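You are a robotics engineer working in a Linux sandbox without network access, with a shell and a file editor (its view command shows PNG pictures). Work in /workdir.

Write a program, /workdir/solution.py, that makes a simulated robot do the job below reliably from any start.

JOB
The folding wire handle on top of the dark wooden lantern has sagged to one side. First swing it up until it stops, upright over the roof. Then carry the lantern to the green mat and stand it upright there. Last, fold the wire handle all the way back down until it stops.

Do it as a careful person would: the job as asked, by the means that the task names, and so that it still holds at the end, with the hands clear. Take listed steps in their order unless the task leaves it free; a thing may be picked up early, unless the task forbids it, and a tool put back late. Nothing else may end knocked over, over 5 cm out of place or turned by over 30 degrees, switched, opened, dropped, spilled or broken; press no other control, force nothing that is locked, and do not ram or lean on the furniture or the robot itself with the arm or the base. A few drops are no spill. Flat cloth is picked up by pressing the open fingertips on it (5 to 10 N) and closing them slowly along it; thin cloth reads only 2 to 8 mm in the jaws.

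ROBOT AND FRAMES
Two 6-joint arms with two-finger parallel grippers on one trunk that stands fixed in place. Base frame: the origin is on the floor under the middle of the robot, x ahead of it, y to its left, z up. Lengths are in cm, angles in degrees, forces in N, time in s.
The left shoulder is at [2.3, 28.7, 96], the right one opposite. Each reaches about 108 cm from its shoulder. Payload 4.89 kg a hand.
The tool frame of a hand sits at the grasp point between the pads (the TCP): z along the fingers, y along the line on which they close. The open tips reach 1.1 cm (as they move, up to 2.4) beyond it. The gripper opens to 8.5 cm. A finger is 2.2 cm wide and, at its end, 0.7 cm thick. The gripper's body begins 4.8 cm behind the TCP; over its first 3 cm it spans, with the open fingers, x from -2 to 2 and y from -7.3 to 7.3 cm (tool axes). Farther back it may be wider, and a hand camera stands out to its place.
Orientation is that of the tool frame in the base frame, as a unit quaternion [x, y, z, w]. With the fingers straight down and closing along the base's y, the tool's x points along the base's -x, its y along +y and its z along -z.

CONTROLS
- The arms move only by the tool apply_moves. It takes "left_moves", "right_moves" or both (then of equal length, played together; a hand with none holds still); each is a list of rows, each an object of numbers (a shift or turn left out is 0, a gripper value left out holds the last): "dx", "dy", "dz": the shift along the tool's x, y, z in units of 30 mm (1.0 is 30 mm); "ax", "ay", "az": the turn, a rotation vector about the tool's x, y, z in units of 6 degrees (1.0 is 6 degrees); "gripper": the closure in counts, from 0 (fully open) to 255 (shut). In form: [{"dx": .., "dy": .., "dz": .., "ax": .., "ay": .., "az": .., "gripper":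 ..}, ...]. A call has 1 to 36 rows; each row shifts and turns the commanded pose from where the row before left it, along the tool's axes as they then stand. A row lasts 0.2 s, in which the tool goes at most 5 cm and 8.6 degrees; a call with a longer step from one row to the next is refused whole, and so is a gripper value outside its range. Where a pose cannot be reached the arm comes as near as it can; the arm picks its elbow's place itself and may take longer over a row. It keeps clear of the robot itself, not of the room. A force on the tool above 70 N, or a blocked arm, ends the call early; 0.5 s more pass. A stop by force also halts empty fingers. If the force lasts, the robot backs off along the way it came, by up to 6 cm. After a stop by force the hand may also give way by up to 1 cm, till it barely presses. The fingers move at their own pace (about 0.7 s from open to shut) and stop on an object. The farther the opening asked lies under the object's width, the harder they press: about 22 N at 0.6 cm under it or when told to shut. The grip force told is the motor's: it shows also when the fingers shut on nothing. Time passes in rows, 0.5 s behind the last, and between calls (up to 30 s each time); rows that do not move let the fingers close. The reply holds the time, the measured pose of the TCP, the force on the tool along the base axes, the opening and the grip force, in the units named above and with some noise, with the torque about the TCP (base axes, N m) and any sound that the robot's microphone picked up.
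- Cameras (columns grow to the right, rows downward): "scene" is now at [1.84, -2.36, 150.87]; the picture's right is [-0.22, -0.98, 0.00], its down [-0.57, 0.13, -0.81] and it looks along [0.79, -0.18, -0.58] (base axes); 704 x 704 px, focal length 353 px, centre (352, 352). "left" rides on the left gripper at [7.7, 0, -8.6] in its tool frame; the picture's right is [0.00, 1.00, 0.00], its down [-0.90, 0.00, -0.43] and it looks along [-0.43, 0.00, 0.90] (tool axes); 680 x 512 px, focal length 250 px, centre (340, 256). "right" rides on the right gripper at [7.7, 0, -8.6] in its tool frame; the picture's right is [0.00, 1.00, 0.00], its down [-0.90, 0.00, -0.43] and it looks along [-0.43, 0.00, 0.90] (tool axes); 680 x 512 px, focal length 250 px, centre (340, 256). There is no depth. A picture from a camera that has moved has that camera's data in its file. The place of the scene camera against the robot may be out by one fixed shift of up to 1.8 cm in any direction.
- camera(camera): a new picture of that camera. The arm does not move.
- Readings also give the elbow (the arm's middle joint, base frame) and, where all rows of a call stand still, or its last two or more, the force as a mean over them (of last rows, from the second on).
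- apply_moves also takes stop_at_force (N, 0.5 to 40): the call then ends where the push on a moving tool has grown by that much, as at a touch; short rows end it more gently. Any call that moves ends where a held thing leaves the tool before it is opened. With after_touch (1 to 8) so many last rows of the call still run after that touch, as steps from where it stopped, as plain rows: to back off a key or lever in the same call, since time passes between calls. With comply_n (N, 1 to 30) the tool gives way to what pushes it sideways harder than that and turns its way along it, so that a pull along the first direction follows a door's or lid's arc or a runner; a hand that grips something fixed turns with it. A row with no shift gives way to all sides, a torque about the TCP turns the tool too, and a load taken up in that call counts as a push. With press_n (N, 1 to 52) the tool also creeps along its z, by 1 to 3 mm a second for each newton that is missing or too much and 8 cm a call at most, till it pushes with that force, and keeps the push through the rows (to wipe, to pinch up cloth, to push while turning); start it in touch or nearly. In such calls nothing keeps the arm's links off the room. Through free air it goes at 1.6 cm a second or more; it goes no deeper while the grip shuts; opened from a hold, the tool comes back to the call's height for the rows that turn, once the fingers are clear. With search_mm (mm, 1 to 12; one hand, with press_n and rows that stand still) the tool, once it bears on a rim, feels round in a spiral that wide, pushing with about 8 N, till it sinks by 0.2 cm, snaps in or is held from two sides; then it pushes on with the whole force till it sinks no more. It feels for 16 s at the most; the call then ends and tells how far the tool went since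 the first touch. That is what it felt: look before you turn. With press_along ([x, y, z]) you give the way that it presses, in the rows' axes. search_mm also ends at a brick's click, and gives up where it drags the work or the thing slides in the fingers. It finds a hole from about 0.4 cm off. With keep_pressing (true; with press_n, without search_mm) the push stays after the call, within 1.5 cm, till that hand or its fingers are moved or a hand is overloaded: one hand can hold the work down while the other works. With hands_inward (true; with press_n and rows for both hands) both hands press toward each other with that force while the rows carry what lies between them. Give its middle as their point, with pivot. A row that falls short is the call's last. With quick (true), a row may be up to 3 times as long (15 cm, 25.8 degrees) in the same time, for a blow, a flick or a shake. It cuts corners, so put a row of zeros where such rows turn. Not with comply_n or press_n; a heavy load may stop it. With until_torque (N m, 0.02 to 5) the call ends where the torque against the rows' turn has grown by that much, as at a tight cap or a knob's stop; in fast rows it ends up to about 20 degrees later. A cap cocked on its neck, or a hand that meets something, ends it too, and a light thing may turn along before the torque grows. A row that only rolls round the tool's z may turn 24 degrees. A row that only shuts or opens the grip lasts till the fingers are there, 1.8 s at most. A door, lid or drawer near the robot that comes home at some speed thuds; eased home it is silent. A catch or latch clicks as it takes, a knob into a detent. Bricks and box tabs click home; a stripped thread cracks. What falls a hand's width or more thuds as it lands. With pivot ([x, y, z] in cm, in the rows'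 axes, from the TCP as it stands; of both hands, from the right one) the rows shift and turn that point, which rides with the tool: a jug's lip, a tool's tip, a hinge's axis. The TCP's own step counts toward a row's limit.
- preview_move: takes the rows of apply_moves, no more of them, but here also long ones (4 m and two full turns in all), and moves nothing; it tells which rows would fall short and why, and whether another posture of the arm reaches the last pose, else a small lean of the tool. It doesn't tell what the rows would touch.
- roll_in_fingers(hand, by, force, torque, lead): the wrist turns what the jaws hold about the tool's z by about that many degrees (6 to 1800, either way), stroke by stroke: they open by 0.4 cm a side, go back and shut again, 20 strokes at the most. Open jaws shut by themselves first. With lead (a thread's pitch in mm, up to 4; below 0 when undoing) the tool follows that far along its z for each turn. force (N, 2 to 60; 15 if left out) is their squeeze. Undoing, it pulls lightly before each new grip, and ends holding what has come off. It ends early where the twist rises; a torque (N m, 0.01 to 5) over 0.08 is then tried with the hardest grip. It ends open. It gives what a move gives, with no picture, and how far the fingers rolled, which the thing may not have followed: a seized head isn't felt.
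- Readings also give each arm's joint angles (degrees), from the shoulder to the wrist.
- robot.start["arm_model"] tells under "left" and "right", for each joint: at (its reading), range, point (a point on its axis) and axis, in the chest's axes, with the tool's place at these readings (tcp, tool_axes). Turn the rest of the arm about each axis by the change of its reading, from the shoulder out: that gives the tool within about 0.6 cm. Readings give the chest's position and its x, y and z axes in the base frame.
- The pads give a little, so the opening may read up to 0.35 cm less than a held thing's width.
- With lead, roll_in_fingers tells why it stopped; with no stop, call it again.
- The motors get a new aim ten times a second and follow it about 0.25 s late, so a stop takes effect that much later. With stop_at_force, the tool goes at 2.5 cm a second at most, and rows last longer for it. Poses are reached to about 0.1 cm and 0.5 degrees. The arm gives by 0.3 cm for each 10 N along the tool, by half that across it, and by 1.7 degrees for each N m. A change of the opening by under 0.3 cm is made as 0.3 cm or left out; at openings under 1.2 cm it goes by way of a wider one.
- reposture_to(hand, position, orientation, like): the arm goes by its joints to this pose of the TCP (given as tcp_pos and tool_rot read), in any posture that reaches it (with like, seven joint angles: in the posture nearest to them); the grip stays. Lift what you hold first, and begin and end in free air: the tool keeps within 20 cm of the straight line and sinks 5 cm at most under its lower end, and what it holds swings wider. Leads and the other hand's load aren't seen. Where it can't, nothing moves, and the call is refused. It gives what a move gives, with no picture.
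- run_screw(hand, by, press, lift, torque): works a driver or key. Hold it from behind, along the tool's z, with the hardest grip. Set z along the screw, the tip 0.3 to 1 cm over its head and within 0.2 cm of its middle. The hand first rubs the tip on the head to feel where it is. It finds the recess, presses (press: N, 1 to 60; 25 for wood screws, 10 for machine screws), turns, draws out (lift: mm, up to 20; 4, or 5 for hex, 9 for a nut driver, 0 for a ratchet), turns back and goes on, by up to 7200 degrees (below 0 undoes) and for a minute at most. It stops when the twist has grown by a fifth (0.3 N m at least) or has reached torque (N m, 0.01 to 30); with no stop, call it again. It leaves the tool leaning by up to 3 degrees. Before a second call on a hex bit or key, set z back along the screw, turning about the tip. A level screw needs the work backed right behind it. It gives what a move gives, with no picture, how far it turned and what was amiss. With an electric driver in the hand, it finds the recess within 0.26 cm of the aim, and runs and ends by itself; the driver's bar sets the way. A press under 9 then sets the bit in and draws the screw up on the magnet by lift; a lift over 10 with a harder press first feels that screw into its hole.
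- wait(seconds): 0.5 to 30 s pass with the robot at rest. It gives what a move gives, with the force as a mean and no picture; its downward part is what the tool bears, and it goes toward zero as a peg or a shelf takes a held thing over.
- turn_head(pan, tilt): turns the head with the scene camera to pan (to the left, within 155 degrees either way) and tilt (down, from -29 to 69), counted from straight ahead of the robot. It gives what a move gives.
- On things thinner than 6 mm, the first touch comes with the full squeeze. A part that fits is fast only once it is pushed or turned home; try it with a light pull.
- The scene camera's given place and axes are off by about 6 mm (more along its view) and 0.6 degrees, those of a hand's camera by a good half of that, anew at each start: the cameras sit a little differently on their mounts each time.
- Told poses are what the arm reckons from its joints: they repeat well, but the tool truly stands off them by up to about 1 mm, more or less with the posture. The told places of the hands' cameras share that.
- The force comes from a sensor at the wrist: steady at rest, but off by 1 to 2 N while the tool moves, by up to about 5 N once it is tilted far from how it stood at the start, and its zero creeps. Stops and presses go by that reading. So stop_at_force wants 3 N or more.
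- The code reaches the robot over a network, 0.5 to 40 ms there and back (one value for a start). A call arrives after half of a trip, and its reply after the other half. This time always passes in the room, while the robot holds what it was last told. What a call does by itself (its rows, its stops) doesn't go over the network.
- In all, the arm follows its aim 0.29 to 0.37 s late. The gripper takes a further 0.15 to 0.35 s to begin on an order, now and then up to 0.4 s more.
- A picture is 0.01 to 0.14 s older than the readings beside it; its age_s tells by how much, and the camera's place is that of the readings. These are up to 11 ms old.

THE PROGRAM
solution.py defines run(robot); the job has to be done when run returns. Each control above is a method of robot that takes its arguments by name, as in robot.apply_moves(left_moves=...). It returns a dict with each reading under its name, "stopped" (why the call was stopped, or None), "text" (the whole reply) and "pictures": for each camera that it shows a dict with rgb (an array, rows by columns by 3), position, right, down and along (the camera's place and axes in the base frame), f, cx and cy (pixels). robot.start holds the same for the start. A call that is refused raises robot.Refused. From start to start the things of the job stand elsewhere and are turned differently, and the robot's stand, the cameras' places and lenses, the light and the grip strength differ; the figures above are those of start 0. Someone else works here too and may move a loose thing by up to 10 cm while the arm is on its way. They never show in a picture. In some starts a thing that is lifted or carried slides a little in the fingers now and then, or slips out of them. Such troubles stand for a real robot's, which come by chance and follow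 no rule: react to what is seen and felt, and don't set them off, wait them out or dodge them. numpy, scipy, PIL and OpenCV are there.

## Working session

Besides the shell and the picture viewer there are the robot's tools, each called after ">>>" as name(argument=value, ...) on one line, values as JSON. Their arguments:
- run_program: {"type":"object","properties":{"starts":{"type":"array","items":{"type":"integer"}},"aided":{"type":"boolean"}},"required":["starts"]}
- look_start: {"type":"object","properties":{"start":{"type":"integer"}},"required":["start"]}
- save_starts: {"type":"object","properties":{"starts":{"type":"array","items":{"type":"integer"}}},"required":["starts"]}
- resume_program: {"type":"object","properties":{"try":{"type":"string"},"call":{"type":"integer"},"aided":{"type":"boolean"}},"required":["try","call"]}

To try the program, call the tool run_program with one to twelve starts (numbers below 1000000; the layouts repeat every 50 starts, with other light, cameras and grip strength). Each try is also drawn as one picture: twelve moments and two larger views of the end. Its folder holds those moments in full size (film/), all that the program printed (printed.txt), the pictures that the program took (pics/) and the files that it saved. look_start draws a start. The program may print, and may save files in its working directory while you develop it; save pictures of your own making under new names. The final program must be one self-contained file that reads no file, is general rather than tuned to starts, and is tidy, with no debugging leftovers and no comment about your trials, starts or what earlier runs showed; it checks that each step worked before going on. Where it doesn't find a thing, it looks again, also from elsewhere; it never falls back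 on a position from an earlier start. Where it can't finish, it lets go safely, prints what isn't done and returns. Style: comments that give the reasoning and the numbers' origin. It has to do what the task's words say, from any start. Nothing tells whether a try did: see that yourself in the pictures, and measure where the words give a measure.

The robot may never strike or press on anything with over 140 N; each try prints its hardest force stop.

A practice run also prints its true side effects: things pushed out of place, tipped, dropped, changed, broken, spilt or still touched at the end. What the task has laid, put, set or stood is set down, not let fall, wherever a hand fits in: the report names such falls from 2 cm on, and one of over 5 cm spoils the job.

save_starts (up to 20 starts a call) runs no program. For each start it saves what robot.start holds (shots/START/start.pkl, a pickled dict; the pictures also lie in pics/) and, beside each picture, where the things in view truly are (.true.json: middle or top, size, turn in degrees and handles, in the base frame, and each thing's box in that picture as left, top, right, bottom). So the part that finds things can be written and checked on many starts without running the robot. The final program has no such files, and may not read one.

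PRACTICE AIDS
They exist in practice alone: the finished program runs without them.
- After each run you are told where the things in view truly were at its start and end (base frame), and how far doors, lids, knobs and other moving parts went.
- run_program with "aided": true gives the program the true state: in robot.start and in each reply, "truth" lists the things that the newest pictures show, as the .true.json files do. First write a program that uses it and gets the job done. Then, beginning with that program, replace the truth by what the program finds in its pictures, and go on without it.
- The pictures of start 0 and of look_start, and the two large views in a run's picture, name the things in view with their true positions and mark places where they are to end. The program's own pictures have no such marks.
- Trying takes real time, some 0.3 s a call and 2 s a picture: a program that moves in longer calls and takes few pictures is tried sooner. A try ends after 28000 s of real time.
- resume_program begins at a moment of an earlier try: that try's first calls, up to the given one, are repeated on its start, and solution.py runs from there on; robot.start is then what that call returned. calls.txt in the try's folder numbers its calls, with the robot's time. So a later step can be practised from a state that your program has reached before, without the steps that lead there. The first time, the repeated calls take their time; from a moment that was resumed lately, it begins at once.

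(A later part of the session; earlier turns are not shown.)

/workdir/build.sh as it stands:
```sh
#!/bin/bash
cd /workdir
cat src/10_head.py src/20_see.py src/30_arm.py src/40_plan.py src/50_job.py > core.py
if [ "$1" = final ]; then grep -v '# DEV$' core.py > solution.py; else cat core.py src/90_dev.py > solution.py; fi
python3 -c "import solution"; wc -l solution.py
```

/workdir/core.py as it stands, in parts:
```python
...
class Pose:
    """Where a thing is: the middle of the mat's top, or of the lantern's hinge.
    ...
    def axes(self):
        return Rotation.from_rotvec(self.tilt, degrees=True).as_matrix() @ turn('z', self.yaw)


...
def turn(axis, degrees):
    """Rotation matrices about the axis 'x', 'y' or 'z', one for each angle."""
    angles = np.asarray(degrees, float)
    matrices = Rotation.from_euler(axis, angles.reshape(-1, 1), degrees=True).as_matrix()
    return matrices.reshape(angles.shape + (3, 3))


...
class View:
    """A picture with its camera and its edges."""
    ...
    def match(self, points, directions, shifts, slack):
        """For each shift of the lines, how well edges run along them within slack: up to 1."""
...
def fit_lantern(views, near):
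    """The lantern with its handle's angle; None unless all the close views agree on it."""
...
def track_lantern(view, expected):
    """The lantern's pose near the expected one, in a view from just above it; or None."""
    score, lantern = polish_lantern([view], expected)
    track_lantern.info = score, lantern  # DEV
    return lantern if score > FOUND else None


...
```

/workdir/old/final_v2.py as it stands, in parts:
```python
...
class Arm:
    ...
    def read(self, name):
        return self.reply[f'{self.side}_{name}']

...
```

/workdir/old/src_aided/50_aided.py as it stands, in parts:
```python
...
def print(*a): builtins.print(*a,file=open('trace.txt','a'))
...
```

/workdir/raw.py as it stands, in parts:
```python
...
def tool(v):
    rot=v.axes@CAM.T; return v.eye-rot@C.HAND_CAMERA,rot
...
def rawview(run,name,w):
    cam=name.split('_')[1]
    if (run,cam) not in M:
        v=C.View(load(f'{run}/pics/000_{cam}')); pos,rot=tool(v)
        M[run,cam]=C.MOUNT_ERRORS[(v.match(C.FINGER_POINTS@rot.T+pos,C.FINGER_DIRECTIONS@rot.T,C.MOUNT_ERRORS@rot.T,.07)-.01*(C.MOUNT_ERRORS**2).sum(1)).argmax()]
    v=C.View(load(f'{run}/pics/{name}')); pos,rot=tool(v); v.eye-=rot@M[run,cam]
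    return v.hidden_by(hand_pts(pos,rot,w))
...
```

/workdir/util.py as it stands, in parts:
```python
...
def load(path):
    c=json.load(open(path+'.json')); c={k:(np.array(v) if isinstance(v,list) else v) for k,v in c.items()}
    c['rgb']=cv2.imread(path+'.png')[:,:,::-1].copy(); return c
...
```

```bash
cd /workdir && for d in runs/019_*; do echo "$d: printed=[$(cat $d/printed.txt 2>/dev/null)]"; done; ls runs/019_start41; head -5 runs/019_start41/calls.txt | cut -c1-300; echo; sed -n '45,135p' runs/019_start41/calls.txt | cut -c1-170
```

```text
runs/019_start32: printed=[]
runs/019_start33: printed=[]
runs/019_start34: printed=[]
runs/019_start35: printed=[]
runs/019_start36: printed=[]
runs/019_start37: printed=[]
runs/019_start38: printed=[]
runs/019_start39: printed=[]
runs/019_start40: printed=[]
runs/019_start41: printed=[]
runs/019_start42: printed=[]
runs/019_start43: printed=[]
calls.txt
film
film.png
pics
printed.txt
solution.py
1 2.7 s apply_moves
2 5.6 s apply_moves
3 6.7 s turn_head
4 6.7 s camera
5 11.5 s apply_moves

45 92.7 s camera
46 94.8 s apply_moves
47 94.8 s camera
48 98.2 s apply_moves
49 98.2 s camera
50 101.1 s apply_moves
51 101.2 s camera
52 104.0 s apply_moves
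53 104.0 s camera
54 106.9 s apply_moves
55 106.9 s camera
56 109.8 s apply_moves
57 109.8 s camera
58 112.6 s apply_moves
59 112.7 s camera
60 114.9 s apply_moves
61 116.2 s apply_moves
62 117.5 s apply_moves
63 119.6 s apply_moves
64 122.1 s apply_moves
65 123.2 s apply_moves
66 126.3 s apply_moves
67 126.3 s camera
68 129.0 s apply_moves
69 129.0 s camera
70 135.5 s apply_moves
71 136.6 s apply_moves
72 136.7 s camera
73 140.6 s apply_moves
74 141.9 s apply_moves
75 144.2 s apply_moves
76 144.2 s camera
77 146.2 s apply_moves
78 146.2 s camera
79 149.0 s apply_moves
80 150.3 s apply_moves
81 151.6 s apply_moves
82 153.7 s apply_moves
83 156.2 s apply_moves
84 157.3 s apply_moves
85 160.4 s apply_moves
86 160.4 s camera
87 163.2 s apply_moves
88 163.2 s camera
89 169.4 s apply_moves
90 170.6 s apply_moves
91 170.6 s camera
92 174.6 s apply_moves
93 175.8 s apply_moves
94 178.1 s apply_moves
95 179.4 s apply_moves
96 181.1 s apply_moves
97 183.2 s apply_moves
98 185.7 s apply_moves
99 186.8 s apply_moves
100 189.9 s apply_moves
101 189.9 s camera
102 192.6 s apply_moves
103 192.6 s camera
104 199.3 s apply_moves
105 200.4 s apply_moves
106 200.4 s camera
107 204.4 s apply_moves
108 205.7 s apply_moves
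109 208.0 s apply_moves
110 208.0 s camera
111 210.1 s apply_moves
112 210.1 s camera
113 211.7 s apply_moves
114 211.7 s camera
115 213.9 s apply_moves
116 214.0 s camera
117 216.3 s apply_moves
118 216.4 s camera
119 216.7 s camera
120 218.4 s apply_moves
121 221.3 s apply_moves
122 222.6 s apply_moves
123 223.7 s apply_moves
124 225.0 s apply_moves
125 228.1 s apply_moves
126 230.4 s apply_moves
127 231.5 s apply_moves
128 234.6 s apply_moves
129 234.6 s camera
130 237.4 s apply_moves
131 237.4 s camera
132 244.1 s apply_moves
133 245.2 s apply_moves
134 245.2 s camera
135 249.2 s apply_moves
```

View /workdir/runs/019_start41/film.png

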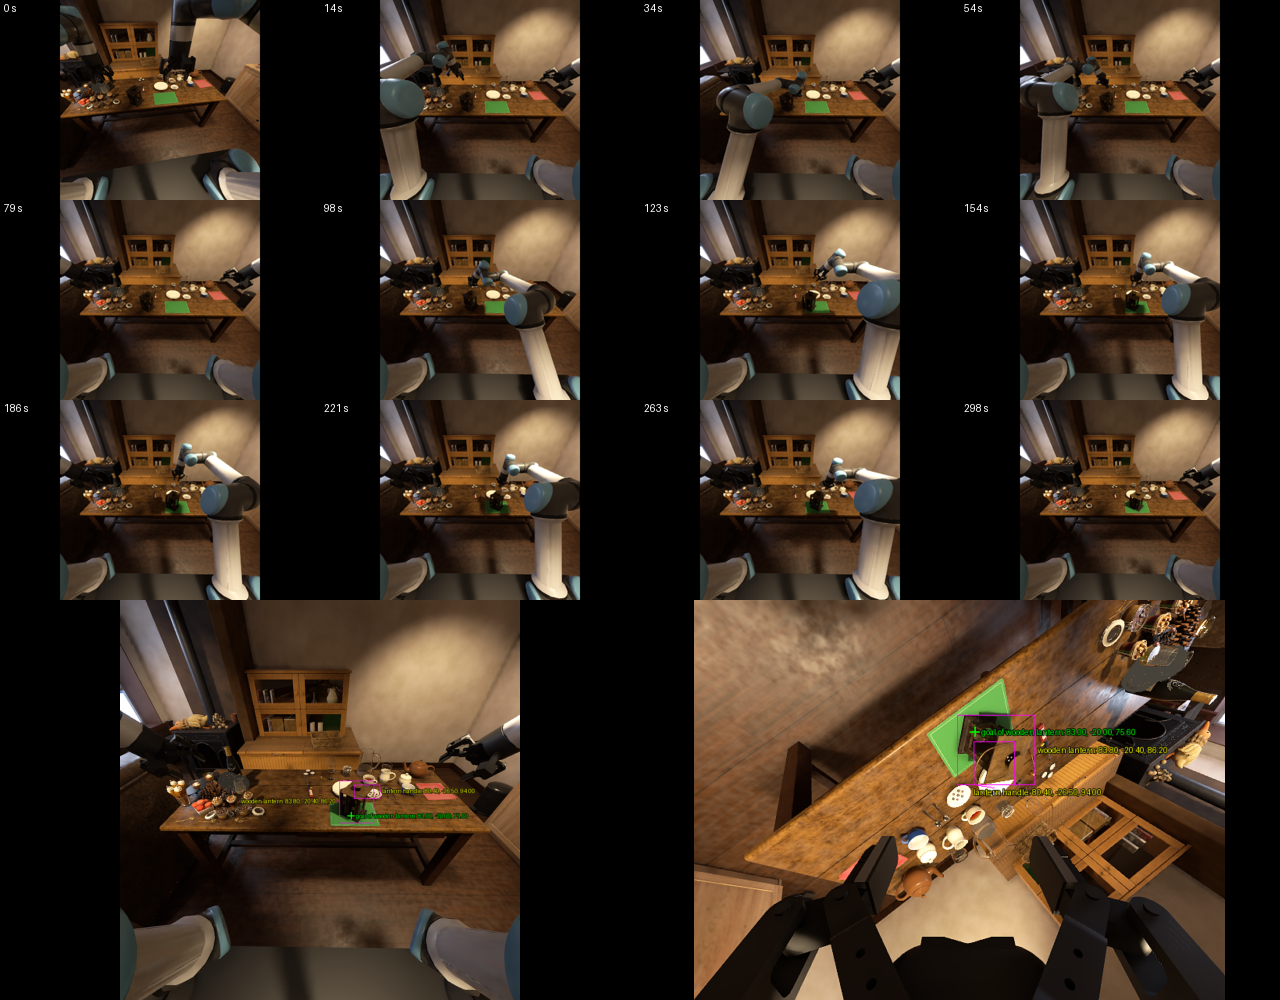

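```bash
cd /workdir && export OMP_NUM_THREADS=1 OPENBLAS_NUM_THREADS=1 && cat > t26.py <<'E'
from raw import *
import re
for run in sorted(glob.glob('runs/019_*'))[int(sys.argv[1])::2]:
    calls=[(int(a),float(b),c) for a,b,c in (re.match(r'(\d+) ([\d.]+) s (\w+)',l).groups() for l in open(run+'/calls.txt'))]
    names=[os.path.basename(f)[:-5] for f in sorted(glob.glob(run+'/pics/*.json')) if '000_' not in f and 'scene' not in f]
    out=[]; L=None; i=0; z0=None
    def kind(n):
        v=C.View(load(f'{run}/pics/{n}')); return tool(v)
    while i<len(names):
        pos,rot=kind(names[i]); v=rawview(run,names[i],8.5)
        sight=rot@np.array([-np.sin(np.radians(10)),0,np.cos(np.radians(10))]); near=v.eye+sight*(93.3-v.eye[2])/sight[2]
        if L is None or (abs(rot[2,1])<0.03 and np.linalg.norm(near-v.eye)>32 and 35<np.degrees(np.arcsin(-sight[2]))<48):
            L=C.fit_lantern([v,rawview(run,names[i+1],8.5)],near); out.append(f"\n   {names[i][:3]} LOOK {L.pos} a {L.angle:.0f}{' tilted' if any(L.tilt) else ''}:"); i+=2; z0=None; continue
        top=L.pos+C.HANDLE_LENGTH*(L.axes@C.turn('y',L.angle))[:,2]
        if z0 is None and np.linalg.norm(pos-top)>4: out.append('hover')
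        elif pos[2]>118: out.append('mat')
        else:
            P=C.track_lantern(rawview(run,names[i],.4),C.Pose(pos-12.2*C.UP,L.yaw))
            d=np.linalg.norm(P.pos-pos); z0=d if z0 is None else z0; out.append(f'{d-z0:.1f}')
        i+=1
    print(run,*out,flush=True)
E
python3 t26.py 0 > o1.txt 2>&1 & python3 t26.py 1 > o2.txt 2>&1; wait; cat o1.txt o2.txt; python3 - <<'E'
import re
c=[re.match(r'(\d+) ([\d.]+) s (\w+)',l).groups() for l in open('/workdir/runs/019_start38/calls.txt')]
print(' '.join(f"{b[0]}:{'cam' if b[2]=='camera' else '%.1f'%(float(b[1])-float(a[1]))}" for a,b in zip(c[36:135],c[37:136])))
E
```

```text
runs/019_start32 
   007 LOOK [89.94 19.42 92.95] a 87: hover 
   045 LOOK [89.8  19.56 92.9 ] a -1: hover 0.0 -0.1 -0.2 -0.1 -0.1 -0.0 -0.1 -0.0 -0.0 -0.0 -0.1 0.0 0.0 -0.0 0.0 -0.0 mat 
   108 LOOK [ 77.67 -24.66  93.75] a 1: hover 
   142 LOOK [ 77.64 -24.7   93.75] a 88:
runs/019_start34 
   008 LOOK [85.59 -0.35 93.1 ] a 88: hover 
   045 LOOK [85.76 -0.51 93.1 ] a -1: hover 0.0 0.0 0.0 -0.0 -0.0 -0.0 -0.0 -0.0 0.6 mat 
   089 LOOK [ 88.11 -25.04  93.7 ] a -2: hover 
   124 LOOK [ 88.1  -24.96  93.8 ] a 88:
runs/019_start36 
   008 LOOK [88.92  8.03 93.1 ] a 88: hover 
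   045 LOOK [88.87  7.95 93.1 ] a -1: hover 0.0 0.0 0.1 0.0 0.0 -0.0 -0.0 -0.0 0.0 0.0 0.0 mat 
   095 LOOK [ 85.54 -23.02  93.8 ] a 6: hover 
   129 LOOK [ 85.54 -23.04  93.8 ] a 88:
runs/019_start38 
   007 LOOK [87.59 23.81 93.3 ] a 88: hover 
   045 LOOK [87.59 23.7  93.3 ] a -1: hover 0.0 -0.0 0.1 -0.0 -0.0 -0.1 -0.0 -0.0 -0.0 0.0 
   092 LOOK [79.39 -0.25 93.3 ] a -7: hover 
   110 LOOK [79.39 -0.18 93.3 ] a 1: hover 0.0 0.1 0.0 0.1 0.1 0.0 0.0 0.0 0.1 0.1 0.0 mat 
   157 LOOK [ 79.64 -31.62  93.9 ] a -3: hover 
   190 LOOK [ 79.67 -31.57  93.85] a 87:
runs/019_start40 
   007 LOOK [82.07 21.96 93.3 ] a 87: hover 
   045 LOOK [82.04 21.99 93.25] a 0: hover 0.0 0.0 0.0 -0.0 0.1 0.1 0.0 0.1 0.0 -0.0 -0.0 -0.0 -0.0 -0.0 mat 
   102 LOOK [ 83.01 -25.1   93.75] a 6: hover 
   136 LOOK [ 83.11 -25.31  93.75] a 88:
runs/019_start42 
   007 LOOK [78.58 17.46 93.15] a 88: hover 
   045 LOOK [78.57 17.26 93.1 ] a 2: hover 0.0 0.1 0.1 0.1 0.0 0.1 0.1 0.1 -0.0 0.0 mat 
   094 LOOK [ 78.39 -13.54  93.7 ] a 5: hover 
   128 LOOK [ 78.5  -13.75  93.7 ] a 88:
runs/019_start33 
   007 LOOK [83.43 20.18 93.1 ] a 88: hover 
   045 LOOK [83.38 20.11 93.05] a -2: hover 0.0 0.0 0.0 0.0 0.1 0.1 0.1 0.1 -0.1 0.0 0.1 0.1 0.1 0.1 0.0 -0.0 mat 
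   108 LOOK [ 79.17 -29.56  93.55] a -2: hover 
   142 LOOK [ 79.03 -29.59  93.5 ] a 85:
runs/019_start35 
   007 LOOK [85.56 11.4  93.2 ] a 88: hover 
   045 LOOK [85.5  11.47 93.2 ] a 0: hover 0.0 0.0 -0.0 0.0 0.0 -0.0 -0.1 -0.1 0.0 mat 
   091 LOOK [ 87.82 -14.53  93.7 ] a 0: hover 
   125 LOOK [ 87.84 -14.53  93.75] a 88:
runs/019_start37 
   008 LOOK [87.45  4.94 93.1 ] a 88: hover 
   045 LOOK [87.6   5.19 93.1 ] a -2: hover 0.0 -0.1 -0.0 -0.0 -0.0 -0.0 -0.1 -0.1 -0.1 -0.0 mat 
   093 LOOK [ 88.46 -24.45  93.8 ] a -10: hover 
   130 LOOK [ 88.4  -24.19  93.75] a 87:
runs/019_start39 
   008 LOOK [84.73 13.75 93.2 ] a 88: hover 
   045 LOOK [84.62 13.85 93.25] a 1: hover 0.0 0.1 0.0 0.0 0.0 0.2 0.2 0.2 0.2 0.2 0.2 0.2 0.2 mat 
   100 LOOK [ 78.48 -20.61  93.9 ] a 5: hover 
   134 LOOK [ 78.82 -20.63  93.95] a 88:
runs/019_start41 
   007 LOOK [81.59 15.46 93.1 ] a 87: hover 
   045 LOOK [81.62 15.4  93.1 ] a 0: hover 0.0 -0.0 0.0 0.1 0.0 0.0 0.0 0.0 
   085 LOOK [ 82.53 -11.18  94.05] a -2: hover 0.0 0.1 
   107 LOOK [ 83.31 -15.02  94.  ] a -5: hover 
   125 LOOK [ 83.3  -15.06  94.  ] a 0: hover 0.0 0.0 0.0 0.0 0.0 mat 
   157 LOOK [ 83.34 -20.21  94.05] a 3: hover 
   189 LOOK [ 83.58 -20.19  94.  ] a 88:
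runs/019_start43 
   007 LOOK [77.78 23.12 93.25] a 87: hover 
   045 LOOK [77.8  23.14 93.3 ] a 2: hover 0.0 -0.0 -0.0 0.0 -0.0 0.0 0.0 0.0 -0.0 0.0 0.0 0.0 mat 
   099 LOOK [ 82.99 -15.24  93.8 ] a 8: hover 
   131 LOOK [ 83.05 -15.34  93.8 ] a 88:
38:9.1 39:1.0 40:cam 41:4.0 42:1.2 43:2.2 44:cam 45:2.3 46:cam 47:2.6 48:cam 49:2.3 50:cam 51:2.3 52:cam 53:2.4 54:cam 55:2.7 56:cam 57:2.8 58:cam 59:2.7 60:cam 61:2.8 62:cam 63:1.6 64:3.7 65:1.2 66:1.0 67:1.2 68:2.9 69:2.4 70:1.0 71:3.6 72:3.8 73:cam 74:2.7 75:cam 76:5.9 77:1.0 78:cam 79:4.0 80:1.2 81:2.2 82:1.2 83:1.6 84:2.0 85:2.4 86:1.0 87:1.8 88:cam 89:2.6 90:cam 91:6.0 92:1.0 93:cam 94:3.9 95:1.2 96:2.2 97:cam 98:2.3 99:cam 100:1.6 101:cam 102:2.8 103:cam 104:2.7 105:cam 106:2.7 107:cam 108:2.8 109:cam 110:2.7 111:cam 112:2.7 113:cam 114:2.8 115:cam 116:2.7 117:cam 118:cam 119:1.7 120:3.3 121:1.2 122:1.0 123:1.2 124:1.0 125:1.2 126:2.8 127:2.2 128:1.0 129:1.8 130:cam 131:2.7 132:cam 133:7.4 134:1.0 135:cam 136:3.9
```

View /workdir/runs/019_start38/film.png

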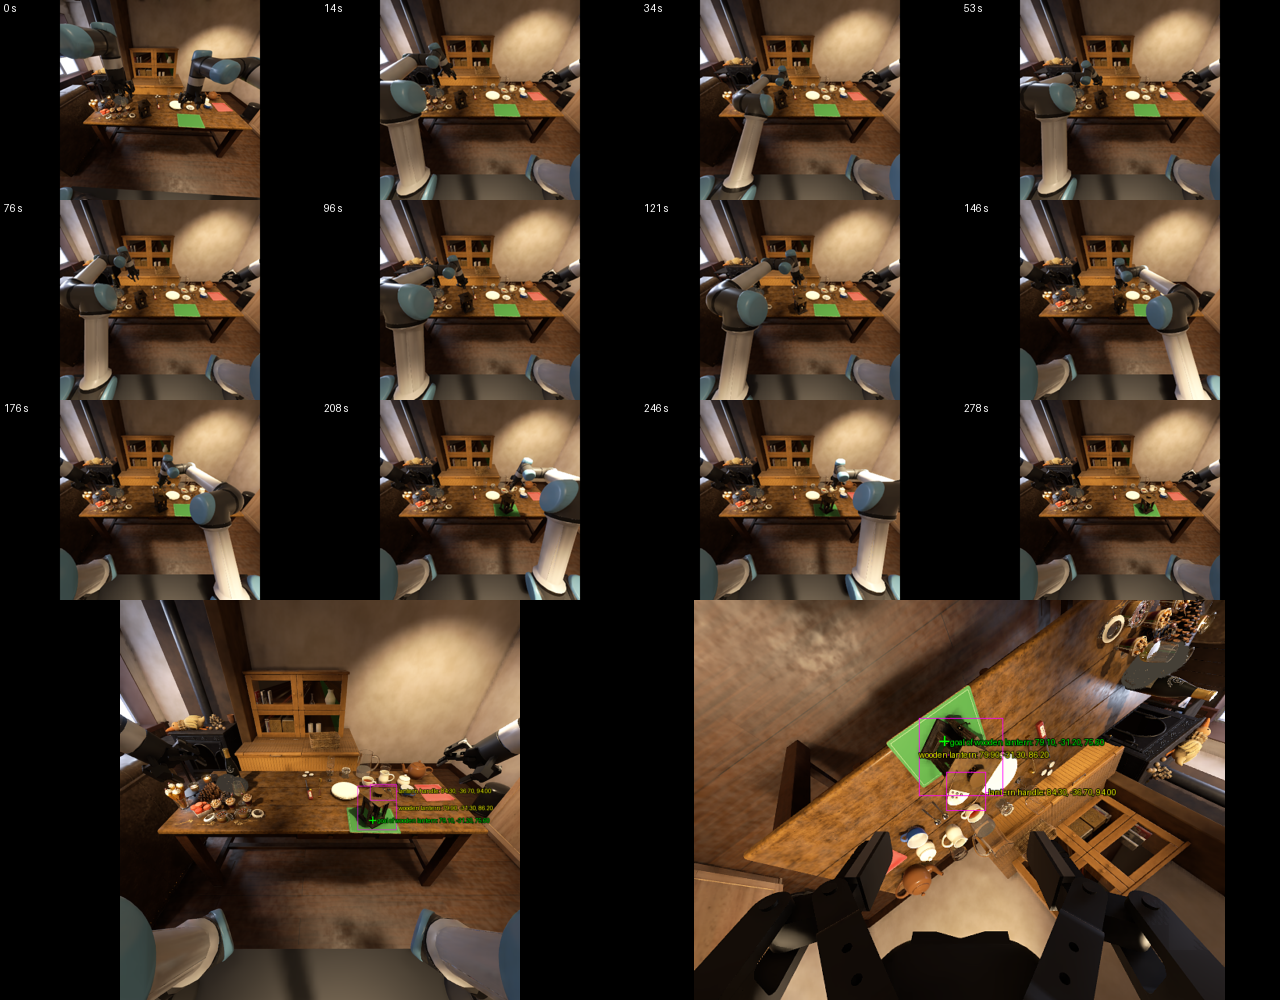

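>>> run_program(starts=[44,45,46,47,48,49], aided=false)

```text
start 44: the program ran to its end; ended at 207 s after 116 calls; force stops 0; side effects: none; picture: runs/020_start44/film.png
truly, at the start (base frame, cm): lantern handle middle [79.8, 27.7, 93.4], turned to 88.0 degrees (shut 0.0, open 88.0); wooden lantern middle [78.0, 20.9, 85.6], turned 68.0 degrees; table mat top [79.5, -26.3, 75.6], turned 86.0 degrees
truly, at the end (base frame, cm): lantern handle middle [81.2, -18.5, 94.0], turned to 88.0 degrees (shut 0.0, open 88.0); wooden lantern middle [79.9, -25.4, 86.2], turned 71.0 degrees
truly, parts that move: lantern handle turns from 0 (shut) to 88 (open) degrees: 88 at the start, -8.1 to 88 on the way, 88 at the end; lantern door turns from 0 (shut) to 120 (open) degrees: 19 at the start, 18.7 to 19.1 on the way, 18.7 at the end; lantern hook turns from 0 (shut) to 175 (open) degrees: 160 at the start, 160 to 160 on the way, 160 at the end; mousse jar lid turns from 0 (shut) to 215 (open) degrees: 196.1 at the start, 196.1 to 196.1 on the way, 196.1 at the end; lighter trigger slides from 0 (shut) to 9 (open) mm: -0 at the start, -0 to -0 on the way, -0 at the end; left table drawer slides from 0 (shut) to 320 (open) mm: 0 at the start, 0 to 0 on the way, 0 at the end

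start 45: the program ran to its end; ended at 202 s after 108 calls; force stops 0; side effects: none; picture: runs/020_start45/film.png
truly, at the start (base frame, cm): lantern handle middle [72.5, 13.7, 93.4], turned to 88.0 degrees (shut 0.0, open 88.0); wooden lantern middle [77.0, 8.3, 85.6], turned 121.0 degrees; table mat top [78.0, -20.0, 75.6], turned -90.0 degrees
truly, at the end (base frame, cm): lantern handle middle [73.2, -14.8, 94.0], turned to 88.0 degrees (shut 0.0, open 88.0); wooden lantern middle [77.8, -20.0, 86.2], turned 123.0 degrees; table mat top [78.0, -20.0, 75.6], turned -90.0 degrees
truly, parts that move: lantern handle turns from 0 (shut) to 88 (open) degrees: 88 at the start, -1.3 to 88 on the way, 88 at the end; lantern door turns from 0 (shut) to 120 (open) degrees: 19 at the start, 19 to 19.3 on the way, 19.3 at the end; mousse jar lid turns from 0 (shut) to 215 (open) degrees: 196.1 at the start, 196.1 to 196.1 on the way, 196.1 at the end; mousse jar clasp turns from 0 (shut) to 140 (open) degrees: 137.3 at the start, 137.3 to 137.3 on the way, 137.3 at the end; lighter trigger slides from 0 (shut) to 9 (open) mm: -0 at the start, -0 to -0 on the way, -0 at the end; lantern hook turns from 0 (shut) to 175 (open) degrees: 160 at the start, 160 to 160.1 on the way, 160.1 at the end; left table drawer slides from 0 (shut) to 320 (open) mm: 0 at the start, 0 to 0 on the way, 0 at the end

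start 46: the program ran to its end; ended at 202 s after 111 calls; force stops 0; side effects: none; picture: runs/020_start46/film.png
truly, at the start (base frame, cm): lantern handle middle [88.6, 14.4, 93.4], turned to 88.0 degrees (shut 0.0, open 88.0); wooden lantern middle [91.7, 8.2, 85.6], turned 108.0 degrees; table mat top [88.0, -20.0, 75.6], turned -90.0 degrees
truly, at the end (base frame, cm): lantern handle middle [85.3, -12.9, 94.0], turned to 88.0 degrees (shut 0.0, open 88.0); wooden lantern middle [88.5, -19.2, 86.2], turned 109.0 degrees
truly, parts that move: lantern handle turns from 0 (shut) to 88 (open) degrees: 88 at the start, -6 to 88 on the way, 88 at the end; lantern door turns from 0 (shut) to 120 (open) degrees: 19 at the start, 18.7 to 19.1 on the way, 18.7 at the end; mousse jar lid turns from 0 (shut) to 215 (open) degrees: 196.1 at the start, 196.1 to 196.1 on the way, 196.1 at the end; mousse jar clasp turns from 0 (shut) to 140 (open) degrees: 139.5 at the start, 139.5 to 139.5 on the way, 139.5 at the end; lighter trigger slides from 0 (shut) to 9 (open) mm: -0 at the start, -0 to -0 on the way, -0 at the end; left table drawer slides from 0 (shut) to 320 (open) mm: 0 at the start, 0 to 0 on the way, 0 at the end; lantern hook turns from 0 (shut) to 175 (open) degrees: 160 at the start, 160 to 160.1 on the way, 160.1 at the end

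start 47: the program ran to its end; ended at 200 s after 110 calls; force stops 0; side effects: none; picture: runs/020_start47/film.png
truly, at the start (base frame, cm): lantern handle middle [98.5, 11.9, 93.4], turned to 88.0 degrees (shut 0.0, open 88.0); wooden lantern middle [91.7, 10.0, 85.6], turned 8.0 degrees; table mat top [88.0, -25.0, 75.6], turned -90.0 degrees
truly, at the end (base frame, cm): lantern handle middle [95.2, -22.1, 94.0], turned to 88.0 degrees (shut 0.0, open 88.0); wooden lantern middle [88.4, -23.9, 86.2], turned 7.0 degrees; table mat top [88.0, -25.0, 75.6], turned -90.0 degrees
truly, parts that move: lantern handle turns from 0 (shut) to 88 (open) degrees: 88 at the start, -3.9 to 88 on the way, 88 at the end; lantern door turns from 0 (shut) to 120 (open) degrees: 19 at the start, 18.9 to 19 on the way, 19 at the end; lantern hook turns from 0 (shut) to 175 (open) degrees: 160 at the start, 160 to 160 on the way, 160 at the end; mousse jar lid turns from 0 (shut) to 215 (open) degrees: 196.1 at the start, 196.1 to 196.1 on the way, 196.1 at the end; lighter trigger slides from 0 (shut) to 9 (open) mm: -0 at the start, -0 to -0 on the way, -0 at the end; left table drawer slides from 0 (shut) to 320 (open) mm: 0 at the start, 0 to 0 on the way, 0 at the end

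start 48: the program ran to its end; ended at 210 s after 118 calls; force stops 0; side effects: none; picture: runs/020_start48/film.png
truly, at the start (base frame, cm): lantern handle middle [68.4, 20.8, 93.4], turned to 88.0 degrees (shut 0.0, open 88.0); wooden lantern middle [75.3, 19.7, 85.6], turned 163.0 degrees; table mat top [74.3, -30.9, 75.6], turned -86.0 degrees
truly, at the end (base frame, cm): lantern handle middle [66.9, -29.9, 94.0], turned to 88.0 degrees (shut 0.0, open 88.0); wooden lantern middle [73.7, -31.3, 86.2], turned 160.0 degrees; table mat top [74.3, -30.9, 75.6], turned -86.0 degrees
truly, parts that move: lantern handle turns from 0 (shut) to 88 (open) degrees: 88 at the start, -0.1 to 88 on the way, 88 at the end; lantern door turns from 0 (shut) to 120 (open) degrees: 19 at the start, 18.9 to 19.4 on the way, 19.2 at the end; mousse jar lid turns from 0 (shut) to 215 (open) degrees: 196.1 at the start, 196.1 to 196.1 on the way, 196.1 at the end; mousse jar clasp turns from 0 (shut) to 140 (open) degrees: 139.5 at the start, 139.5 to 139.5 on the way, 139.5 at the end; lantern hook turns from 0 (shut) to 175 (open) degrees: 160 at the start, 160 to 160 on the way, 160 at the end; left table drawer slides from 0 (shut) to 320 (open) mm: 0 at the start, 0 to 0 on the way, 0 at the end

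start 49: the program ran to its end; ended at 246 s after 128 calls; force stops 0; side effects: none; picture: runs/020_start49/film.png
truly, at the start (base frame, cm): lantern handle middle [80.6, 23.2, 93.4], turned to 88.0 degrees (shut 0.0, open 88.0); wooden lantern middle [83.6, 16.9, 85.6], turned 108.0 degrees; table mat top [88.0, -20.0, 75.6], turned -90.0 degrees
truly, at the end (base frame, cm): lantern handle middle [85.0, -13.1, 94.0], turned to 88.0 degrees (shut 0.0, open 88.0); wooden lantern middle [88.1, -19.3, 86.2], turned 108.0 degrees
truly, parts that move: lantern handle turns from 0 (shut) to 88 (open) degrees: 88 at the start, -4.6 to 88 on the way, 88 at the end; lantern door turns from 0 (shut) to 120 (open) degrees: 19 at the start, 17.8 to 19 on the way, 17.8 at the end; mousse jar lid turns from 0 (shut) to 215 (open) degrees: 196.1 at the start, 196.1 to 196.1 on the way, 196.1 at the end; lantern hook turns from 0 (shut) to 175 (open) degrees: 160 at the start, 160 to 160.1 on the way, 160.1 at the end; lighter trigger slides from 0 (shut) to 9 (open) mm: -0 at the start, -0 to -0 on the way, -0 at the end; left table drawer slides from 0 (shut) to 320 (open) mm: 0 at the start, 0 to 0 on the way, 0 at the end
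```

```bash
cd /workdir && export OMP_NUM_THREADS=1 OPENBLAS_NUM_THREADS=1 && cat runs/020_*/printed.txt; sed -i 's/019_/020_/' t26.py; python3 t26.py 0 > o1.txt 2>&1 & python3 t26.py 1 > o2.txt 2>&1; wait; cat o1.txt o2.txt; python3 - <<'E'
import re
c=[re.match(r'(\d+) ([\d.]+) s (\w+)',l).groups() for l in open('/workdir/runs/020_start49/calls.txt')]
print(' '.join(f"{b[0]}:{'cam' if b[2]=='camera' else '%.1f'%(float(b[1])-float(a[1]))}" for a,b in zip(c[36:100],c[37:101])))
E
md5sum solution.py old/final_v2.py
```

```text
runs/020_start44 
   007 LOOK [78.65 20.81 93.35] a 87: hover 
   045 LOOK [78.9  20.77 93.2 ] a 1: hover 0.0 -0.1 -0.0 -0.0 0.0 -0.0 -0.0 -0.1 -0.1 -0.1 -0.1 -0.1 -0.1 -0.0 mat 
   102 LOOK [ 80.17 -25.33  93.85] a -7: hover 
   138 LOOK [ 80.34 -25.42  93.75] a 88:
Traceback (most recent call last):
  File "/workdir/t26.py", line 19, in <module>
    d=np.linalg.norm(P.pos-pos); z0=d if z0 is None else z0; out.append(f'{d-z0:.1f}')
                     ^^^^^
AttributeError: 'NoneType' object has no attribute 'pos'
runs/020_start45 
   007 LOOK [77.25  8.38 93.3 ] a 88: hover 
   048 LOOK [77.3   8.5  93.25] a -1: hover 0.0 -0.0 -0.0 -0.0 -0.0 -0.0 -0.0 -0.0 -0.0 -0.0 mat 
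   096 LOOK [ 78.19 -19.84  93.85] a 0: hover 
   131 LOOK [ 78.39 -19.75  93.8 ] a 88:
runs/020_start47 
   007 LOOK [91.88  9.73 93.3 ] a 88: hover 
   045 LOOK [92.15  9.93 93.3 ] a -2: hover 0.0 0.0 0.1 -0.0 0.0 -0.1 -0.2 0.0 0.0 -0.0 -0.0 0.1 mat 
   098 LOOK [ 88.56 -24.36  93.75] a -5: hover 
   132 LOOK [ 88.5  -24.44  93.8 ] a 88:
runs/020_start49 
   007 LOOK [83.99 17.22 93.15] a 88: hover 
   045 LOOK [83.93 17.31 93.2 ] a 0: hover 0.0 0.1 
   071 LOOK [84.24 14.78 93.3 ] a 0: hover 0.0 0.0 0.7 0.8 0.7 0.7 0.8 0.7 0.8 0.8 0.8 mat 
   120 LOOK [ 88.28 -19.14  93.5 ] a -4: hover 
   153 LOOK [ 88.32 -19.23  93.5 ] a 88:
38:10.3 39:4.7 40:1.0 41:cam 42:4.1 43:1.3 44:2.0 45:cam 46:2.5 47:cam 48:3.3 49:1.2 50:2.1 51:2.5 52:1.0 53:4.5 54:3.1 55:cam 56:2.7 57:cam 58:10.1 59:4.6 60:1.1 61:cam 62:4.1 63:1.2 64:2.3 65:cam 66:2.5 67:cam 68:3.2 69:cam 70:2.9 71:cam 72:2.9 73:cam 74:2.9 75:cam 76:2.8 77:cam 78:2.9 79:cam 80:2.8 81:cam 82:2.8 83:cam 84:2.9 85:cam 86:cam 87:1.7 88:3.0 89:1.3 90:1.0 91:1.3 92:2.9 93:2.5 94:1.0 95:1.5 96:cam 97:2.8 98:cam 99:6.9 100:1.1 101:cam
7fb6e8a70f2d097c2a3ef6e978aa8f26  solution.py
7fb6e8a70f2d097c2a3ef6e978aa8f26  old/final_v2.py
```

View /workdir/runs/020_start49/film.png

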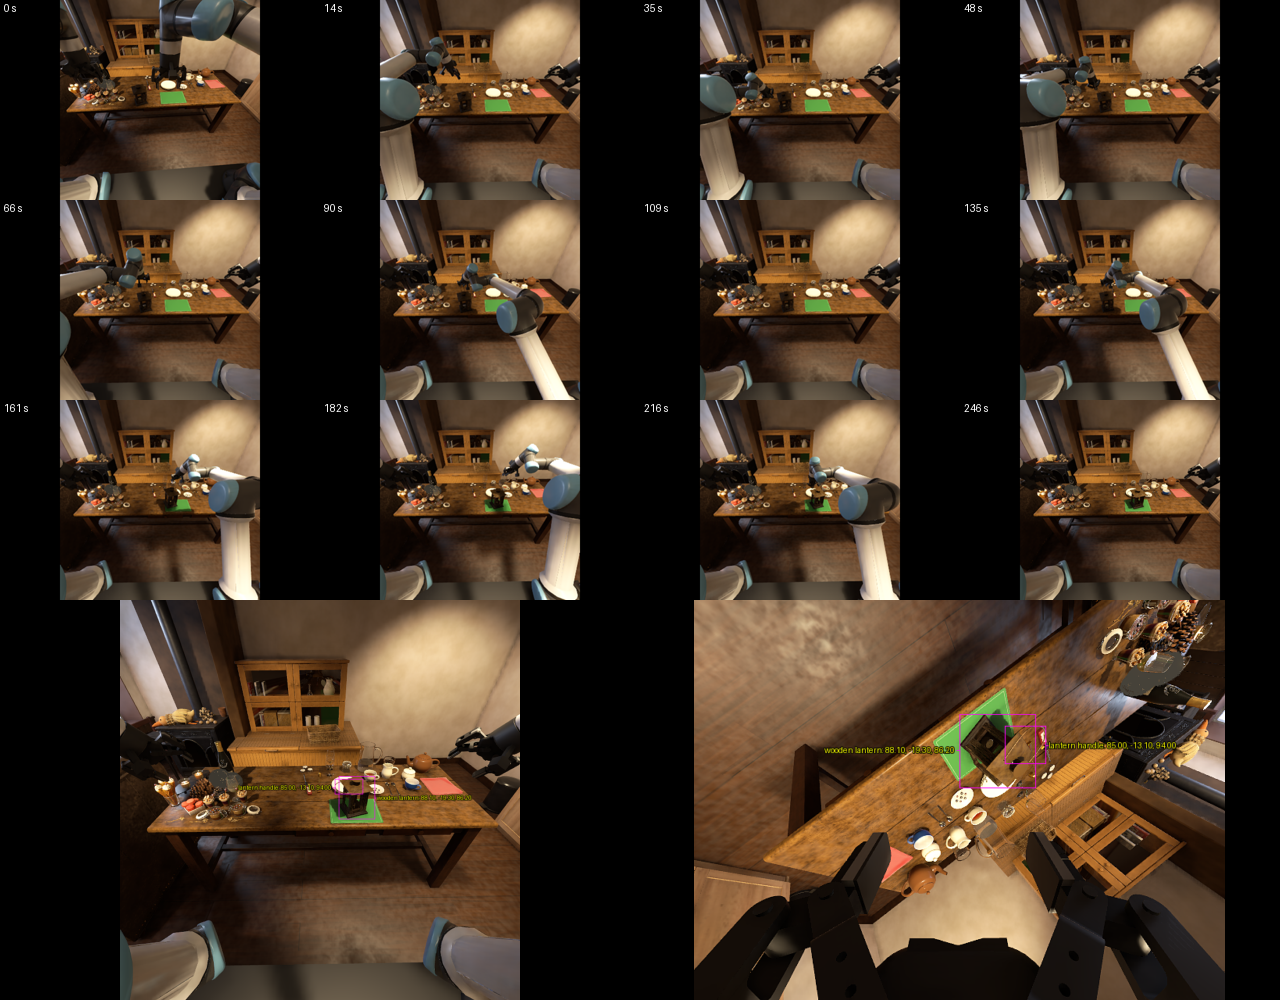

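```bash
cd /workdir && export OMP_NUM_THREADS=1 OPENBLAS_NUM_THREADS=1 && python3 - <<'E'
s=open('t26.py').read()
s=s.replace("            d=np.linalg.norm(P.pos-pos);","            if P is None: out.append(f'[{names[i]} no fit, tcp {pos}]'); i+=1; continue\n            d=np.linalg.norm(P.pos-pos);")
open('t26.py','w').write(s)
E
python3 t26.py 0; cmp solution.py old/final_v2.py && cat > solution.py <<'E'
def run(robot):
    # TEMPORARY PROBE - the final program is old/final_v2.py
    for r in (robot.start, robot.wait(seconds=1)):
        print(r.get('stopped'), r['right_tcp_pos'], r['right_grip_width'], r['right_contact_force'])
E
```

```text
runs/020_start44 
   007 LOOK [78.65 20.81 93.35] a 87: hover 
   045 LOOK [78.9  20.77 93.2 ] a 1: hover 0.0 -0.1 -0.0 -0.0 0.0 -0.0 -0.0 -0.1 -0.1 -0.1 -0.1 -0.1 -0.1 -0.0 mat 
   102 LOOK [ 80.17 -25.33  93.85] a -7: hover 
   138 LOOK [ 80.34 -25.42  93.75] a 88:
runs/020_start46 
   008 LOOK [92.01  8.29 93.05] a 88: hover 
   045 LOOK [91.99  8.32 93.05] a 0: hover 0.0 -0.0 -0.0 -0.0 [068_right no fit, tcp [ 88.42   0.31 107.65]] -0.3 -0.6 0.8 0.8 0.8 0.6 mat 
   096 LOOK [ 88.74 -18.95  93.7 ] a -6: hover 
   133 LOOK [ 88.9  -18.88  93.7 ] a 88:
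runs/020_start48 
   007 LOOK [75.44 20.04 93.  ] a 88: hover 
   045 LOOK [75.4  19.95 92.95] a 1: hover 0.0 0.1 0.6 0.7 0.7 0.6 0.8 0.8 0.8 0.8 0.8 0.8 0.8 0.7 0.8 0.8 mat 
   107 LOOK [ 73.75 -30.94  93.85] a 6: hover 
   141 LOOK [ 73.8  -31.11  93.85] a 87:
```

>>> resume_program(try="019_start41", call=60)

```text
start 41: the program ran to its end; ended at 116 s after 1 calls; force stops 0; side effects: lantern bail is still touched; picture: runs/021_start41/film.png
truly, at the start (base frame, cm): lantern handle middle [78.6, 9.1, 93.4], turned to 88.0 degrees (shut 0.0, open 88.0); wooden lantern middle [81.9, 15.3, 85.6], turned -126.0 degrees; table mat top [83.0, -20.0, 75.6], turned -90.0 degrees
truly, at the end (base frame, cm): lantern handle middle [82.5, -10.8, 100.8], turned to -2.9 degrees (shut 0.0, open 88.0); wooden lantern middle [82.7, -11.4, 86.2], turned -123.0 degrees; table mat top [83.0, -20.0, 75.6], turned -90.0 degrees; lantern door middle [86.3, -6.2, 84.8], turned to 20.6 degrees (shut 0.0, open 120.0); candle stub middle [81.7, -11.4, 78.5], turned -168.0 degrees; table mat middle [83.0, -20.0, 75.3], turned -90.0 degrees; side plate middle [107.0, -18.0, 77.2], turned -88.0 degrees; side plate middle [107.0, -18.0, 76.6], turned -69.0 degrees; side plate middle [107.0, -18.0, 76.0], turned -113.0 degrees; candle snuffer middle [113.1, 0.4, 77.2], turned -2.0 degrees; blueberry middle [100.4, -35.8, 76.0], turned 70.0 degrees; gas lighter middle [111.1, 8.8, 76.0], turned 10.0 degrees; redcurrant middle [102.5, -34.6, 75.9], turned 30.0 degrees; left table drawer middle [93.3, -6.0, 64.2], slid to 0.0 (shut 0.0, open 32.0); redcurrant middle [100.4, -38.2, 75.9], turned 110.0 degrees; blueberry middle [102.5, -37.0, 76.0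], turned 150.0 degrees
truly, parts that move: lantern handle turns from 0 (shut) to 88 (open) degrees: 88 at the start, -3.4 to 88 on the way, -2.9 at the end; lantern door turns from 0 (shut) to 120 (open) degrees: 19 at the start, 19 to 20.7 on the way, 20.6 at the end; mousse jar lid turns from 0 (shut) to 215 (open) degrees: 196.1 at the start, 196.1 to 196.1 on the way, 196.1 at the end; left table drawer slides from 0 (shut) to 320 (open) mm: 0 at the start, 0 to 0 on the way, 0 at the end
stopped in row 7 (right hand): the force on the tool changed by as much as was asked; the commanded pose now lies on the row's line, as far along as the tool got [82.67, -11.4, 106.92] 0.72 [0.8, -0.7, 1.7]
None [82.67, -11.37, 106.92] 0.48 [1.6, -1.0, 2.7]
```

>>> resume_program(try="019_start41", call=79)

```text
start 41: the program ran to its end; ended at 151 s after 1 calls; force stops 0; side effects: lantern bail is still touched; picture: runs/022_start41/film.png
truly, at the start (base frame, cm): lantern handle middle [78.6, 9.1, 93.4], turned to 88.0 degrees (shut 0.0, open 88.0); wooden lantern middle [81.9, 15.3, 85.6], turned -126.0 degrees; table mat top [83.0, -20.0, 75.6], turned -90.0 degrees
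truly, at the end (base frame, cm): lantern handle middle [82.4, -14.7, 102.7], turned to 6.7 degrees (shut 0.0, open 88.0); wooden lantern middle [83.0, -14.5, 88.1], turned -122.0 degrees; table mat top [83.0, -20.0, 75.6], turned -90.0 degrees; lantern door middle [86.5, -9.3, 86.6], turned to 20.6 degrees (shut 0.0, open 120.0); lantern hook middle [84.4, -4.1, 87.7], turned to 160.0 degrees (shut 0.0, open 175.0); candle stub middle [81.8, -14.7, 80.4], turned -168.0 degrees; table mat middle [83.0, -20.0, 75.3], turned -90.0 degrees; side plate middle [107.0, -18.0, 77.2], turned -88.0 degrees; side plate middle [107.0, -18.0, 76.6], turned -69.0 degrees; side plate middle [107.0, -18.0, 76.0], turned -113.0 degrees; blueberry middle [100.4, -35.8, 76.0], turned 70.0 degrees; blueberry middle [102.5, -37.0, 76.0], turned 150.0 degrees; berry dish middle [102.5, -37.0, 76.1], turned -90.0 degrees; blueberry middle [104.6, -35.8, 76.0], turned -10.0 degrees; blueberry middle [102.5, -39.4, 76.0], turned -90.0 degrees; candle snuffer middle [113.1, 0.4, 77.2], turned -2.0 degrees
truly, parts that move: lantern handle turns from 0 (shut) to 88 (open) degrees: 88 at the start, -3.4 to 88 on the way, 6.7 at the end; lantern door turns from 0 (shut) to 120 (open) degrees: 20.7 at the start, 20.6 to 20.7 on the way, 20.6 at the end; lantern hook turns from 0 (shut) to 175 (open) degrees: 160 at the start, 160 to 160 on the way, 160 at the end; left table drawer slides from 0 (shut) to 320 (open) mm: 0 at the start, 0 to 0 on the way, 0 at the end; lighter trigger slides from 0 (shut) to 9 (open) mm: -0 at the start, -0 to -0 on the way, -0 at the end
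None [82.38, -15.17, 107.8] 0.36 [0.5, 0.5, -5.6]
None [82.38, -15.16, 107.8] 0.36 [0.6, 0.8, -5.4]
```

>>> resume_program(try="020_start49", call=48)

```text
start 49: the program ran to its end; ended at 99 s after 1 calls; force stops 0; side effects: lantern bail is still touched; picture: runs/023_start49/film.png
truly, at the start (base frame, cm): lantern handle middle [80.6, 23.2, 93.4], turned to 88.0 degrees (shut 0.0, open 88.0); wooden lantern middle [83.6, 16.9, 85.6], turned 108.0 degrees; table mat top [88.0, -20.0, 75.6], turned -90.0 degrees
truly, at the end (base frame, cm): lantern handle middle [84.5, 14.0, 100.2], turned to -4.6 degrees (shut 0.0, open 88.0); wooden lantern middle [83.9, 14.4, 85.6], turned 106.0 degrees; table mat top [88.0, -20.0, 75.6], turned -90.0 degrees; lantern hook middle [90.9, 6.9, 85.4], turned to 160.1 degrees (shut 0.0, open 175.0); lantern door middle [85.5, 8.4, 84.2], turned to 18.0 degrees (shut 0.0, open 120.0); candle stub middle [84.7, 15.2, 77.9], turned 62.0 degrees; mousse jar lid middle [87.7, 39.4, 76.7], turned to 196.1 degrees (shut 0.0, open 215.0); gas lighter middle [116.1, 8.8, 76.0], turned 10.0 degrees; crumble piece middle [95.2, 45.6, 83.3], turned -129.0 degrees; cherry pick middle [95.6, 47.5, 85.6], turned -90.0 degrees; crumble piece middle [97.8, 45.6, 83.3], turned -46.0 degrees; crumble piece middle [94.6, 46.9, 83.3], turned -174.0 degrees; crumble piece middle [97.6, 47.0, 84.3], turned -4.0 degrees; crumble piece middle [96.5, 46.9, 83.3], turned -90.0 degrees; blueberry middle [88.4, 46.3, 79.8], turned 30.0 degrees; crumble piece middle [95.2, 48.2, 83.3], turned 144.0 degrees
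truly, parts that move: lantern handle turns from 0 (shut) to 88 (open) degrees: 88 at the start, -4.6 to 88 on the way, -4.6 at the end; lantern door turns from 0 (shut) to 120 (open) degrees: 19 at the start, 18 to 19 on the way, 18 at the end; mousse jar lid turns from 0 (shut) to 215 (open) degrees: 196.1 at the start, 196.1 to 196.1 on the way, 196.1 at the end; mousse jar clasp turns from 0 (shut) to 140 (open) degrees: 137.3 at the start, 137.3 to 137.3 on the way, 137.3 at the end; mousse jar clasp turns from 0 (shut) to 140 (open) degrees: 139.5 at the start, 139.5 to 139.5 on the way, 139.5 at the end; mousse jar clasp turns from 0 (shut) to 140 (open) degrees: 137.3 at the start, 137.3 to 137.3 on the way, 137.3 at the end; lantern hook turns from 0 (shut) to 175 (open) degrees: 160.1 at the start, 160.1 to 160.1 on the way, 160.1 at the end
stopped in row 11 (right hand): the force on the tool changed by as much as was asked; the commanded pose now lies on the row's line, as far along as the tool got [85.01, 13.28, 107.79] 0.44 [-1.4, -0.2, -1.5]
None [85.01, 13.29, 107.83] 0.0 [-0.5, 0.6, -0.3]
```

>>> resume_program(try="019_start41", call=81)

```text
start 41: the program ran to its end; ended at 154 s after 1 calls; force stops 0; side effects: lantern bail is still touched; picture: runs/024_start41/film.png
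truly, at the start (base frame, cm): lantern handle middle [78.6, 9.1, 93.4], turned to 88.0 degrees (shut 0.0, open 88.0); wooden lantern middle [81.9, 15.3, 85.6], turned -126.0 degrees; table mat top [83.0, -20.0, 75.6], turned -90.0 degrees
truly, at the end (base frame, cm): lantern handle middle [82.4, -14.7, 102.7], turned to 6.7 degrees (shut 0.0, open 88.0); wooden lantern middle [83.0, -14.5, 88.1], turned -122.0 degrees; lantern door middle [86.5, -9.3, 86.6], turned to 20.6 degrees (shut 0.0, open 120.0); lantern hook middle [84.4, -4.1, 87.7], turned to 160.0 degrees (shut 0.0, open 175.0); candle stub middle [81.8, -14.7, 80.4], turned -168.0 degrees; table mat middle [83.0, -20.0, 75.3], turned -90.0 degrees; side plate middle [107.0, -18.0, 77.2], turned -88.0 degrees; side plate middle [107.0, -18.0, 76.6], turned -69.0 degrees; side plate middle [107.0, -18.0, 76.0], turned -113.0 degrees; blueberry middle [100.4, -35.8, 76.0], turned 70.0 degrees; blueberry middle [102.5, -37.0, 76.0], turned 150.0 degrees; berry dish middle [102.5, -37.0, 76.1], turned -90.0 degrees; blueberry middle [104.6, -35.8, 76.0], turned -10.0 degrees; blueberry middle [102.5, -39.4, 76.0], turned -90.0 degrees; candle snuffer middle [113.1, 0.4, 77.2], turned -2.0 degrees
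truly, parts that move: lantern handle turns from 0 (shut) to 88 (open) degrees: 88 at the start, 6.7 to 88 on the way, 6.7 at the end; lantern door turns from 0 (shut) to 120 (open) degrees: 20.6 at the start, 20.6 to 20.6 on the way, 20.6 at the end; lantern hook turns from 0 (shut) to 175 (open) degrees: 160 at the start, 160 to 160 on the way, 160 at the end
None [82.35, -15.19, 107.8] 0.36 [0.9, 1.0, -5.5]
None [82.35, -15.19, 107.8] 0.36 [0.8, 0.5, -5.5]
```

```bash
cd /workdir && export OMP_NUM_THREADS=1 OPENBLAS_NUM_THREADS=1 && python3 - <<'E'
from raw import *
run='runs/019_start41'
for f in sorted(glob.glob(run+'/pics/*.json')):
    n=os.path.basename(f)[:-5]
    if 70<=int(n[:3])<=115 and 'scene' not in n:
        pos,rot=tool(C.View(load(f[:-5]))); print(n,pos,rot[:,2])
E
ls runs/022_start41 runs/022_start41/pics runs/019_start41/film; tail -3 runs/022_start41/calls.txt
```

```text
070_right [ 82.31  -1.31 106.92] [ 0.33  0.47 -0.82]
073_right [ 82.42  -5.32 106.77] [ 0.33  0.47 -0.82]
075_right [ 82.64  -9.2  106.78] [ 0.33  0.47 -0.82]
085_right [ 73.15 -20.99 115.99] [ 0.39  0.42 -0.82]
087_right [ 76.31 -10.25 116.29] [ 0.34 -0.02 -0.94]
091_right [ 81.52 -12.12 112.75] [ 0.18  0.22 -0.96]
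096_right [ 82.81 -10.67 105.91] [ 0.18  0.21 -0.96]
098_right [ 82.97 -10.63 107.65] [ 0.18  0.21 -0.96]
107_right [ 72.98 -23.11 116.02] [ 0.4   0.41 -0.82]
110_right [ 76.58 -12.51 116.19] [ 0.34 -0.03 -0.94]
113_right [ 82.8  -14.73 113.51] [ 0.15  0.12 -0.98]
runs/019_start41/film:
00_0s.png
01_14s.png
02_34s.png
03_54s.png
04_79s.png
05_98s.png
06_123s.png
07_154s.png
08_186s.png
09_221s.png
10_263s.png
11_298s.png

runs/022_start41:
calls.txt
film
film.png
printed.txt
solution.py
78 146.2 s camera
79 149.4 s apply_moves
80 150.9 s waitls: cannot access 'runs/022_start41/pics': No such file or directory
```

```bash
cd /workdir && for p in "021_start41 019_start41 60" "024_start41 019_start41 79" "024_start41 019_start41 81" "023_start49 020_start49 48"; do set -- $p; echo "replay: $(grep "^$3 " runs/$1/calls.txt) | original: $(grep "^$3 " runs/$2/calls.txt)"; done; ./build.sh; grep -c INJECT solution.py
```

```text
replay: 60 114.9 s apply_moves | original: 60 114.9 s apply_moves
replay: 79 149.4 s apply_moves | original: 79 149.0 s apply_moves
replay: 81 152.0 s apply_moves | original: 81 151.6 s apply_moves
replay: 48 97.6 s apply_moves | original: 48 97.6 s apply_moves
901 solution.py
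0
```

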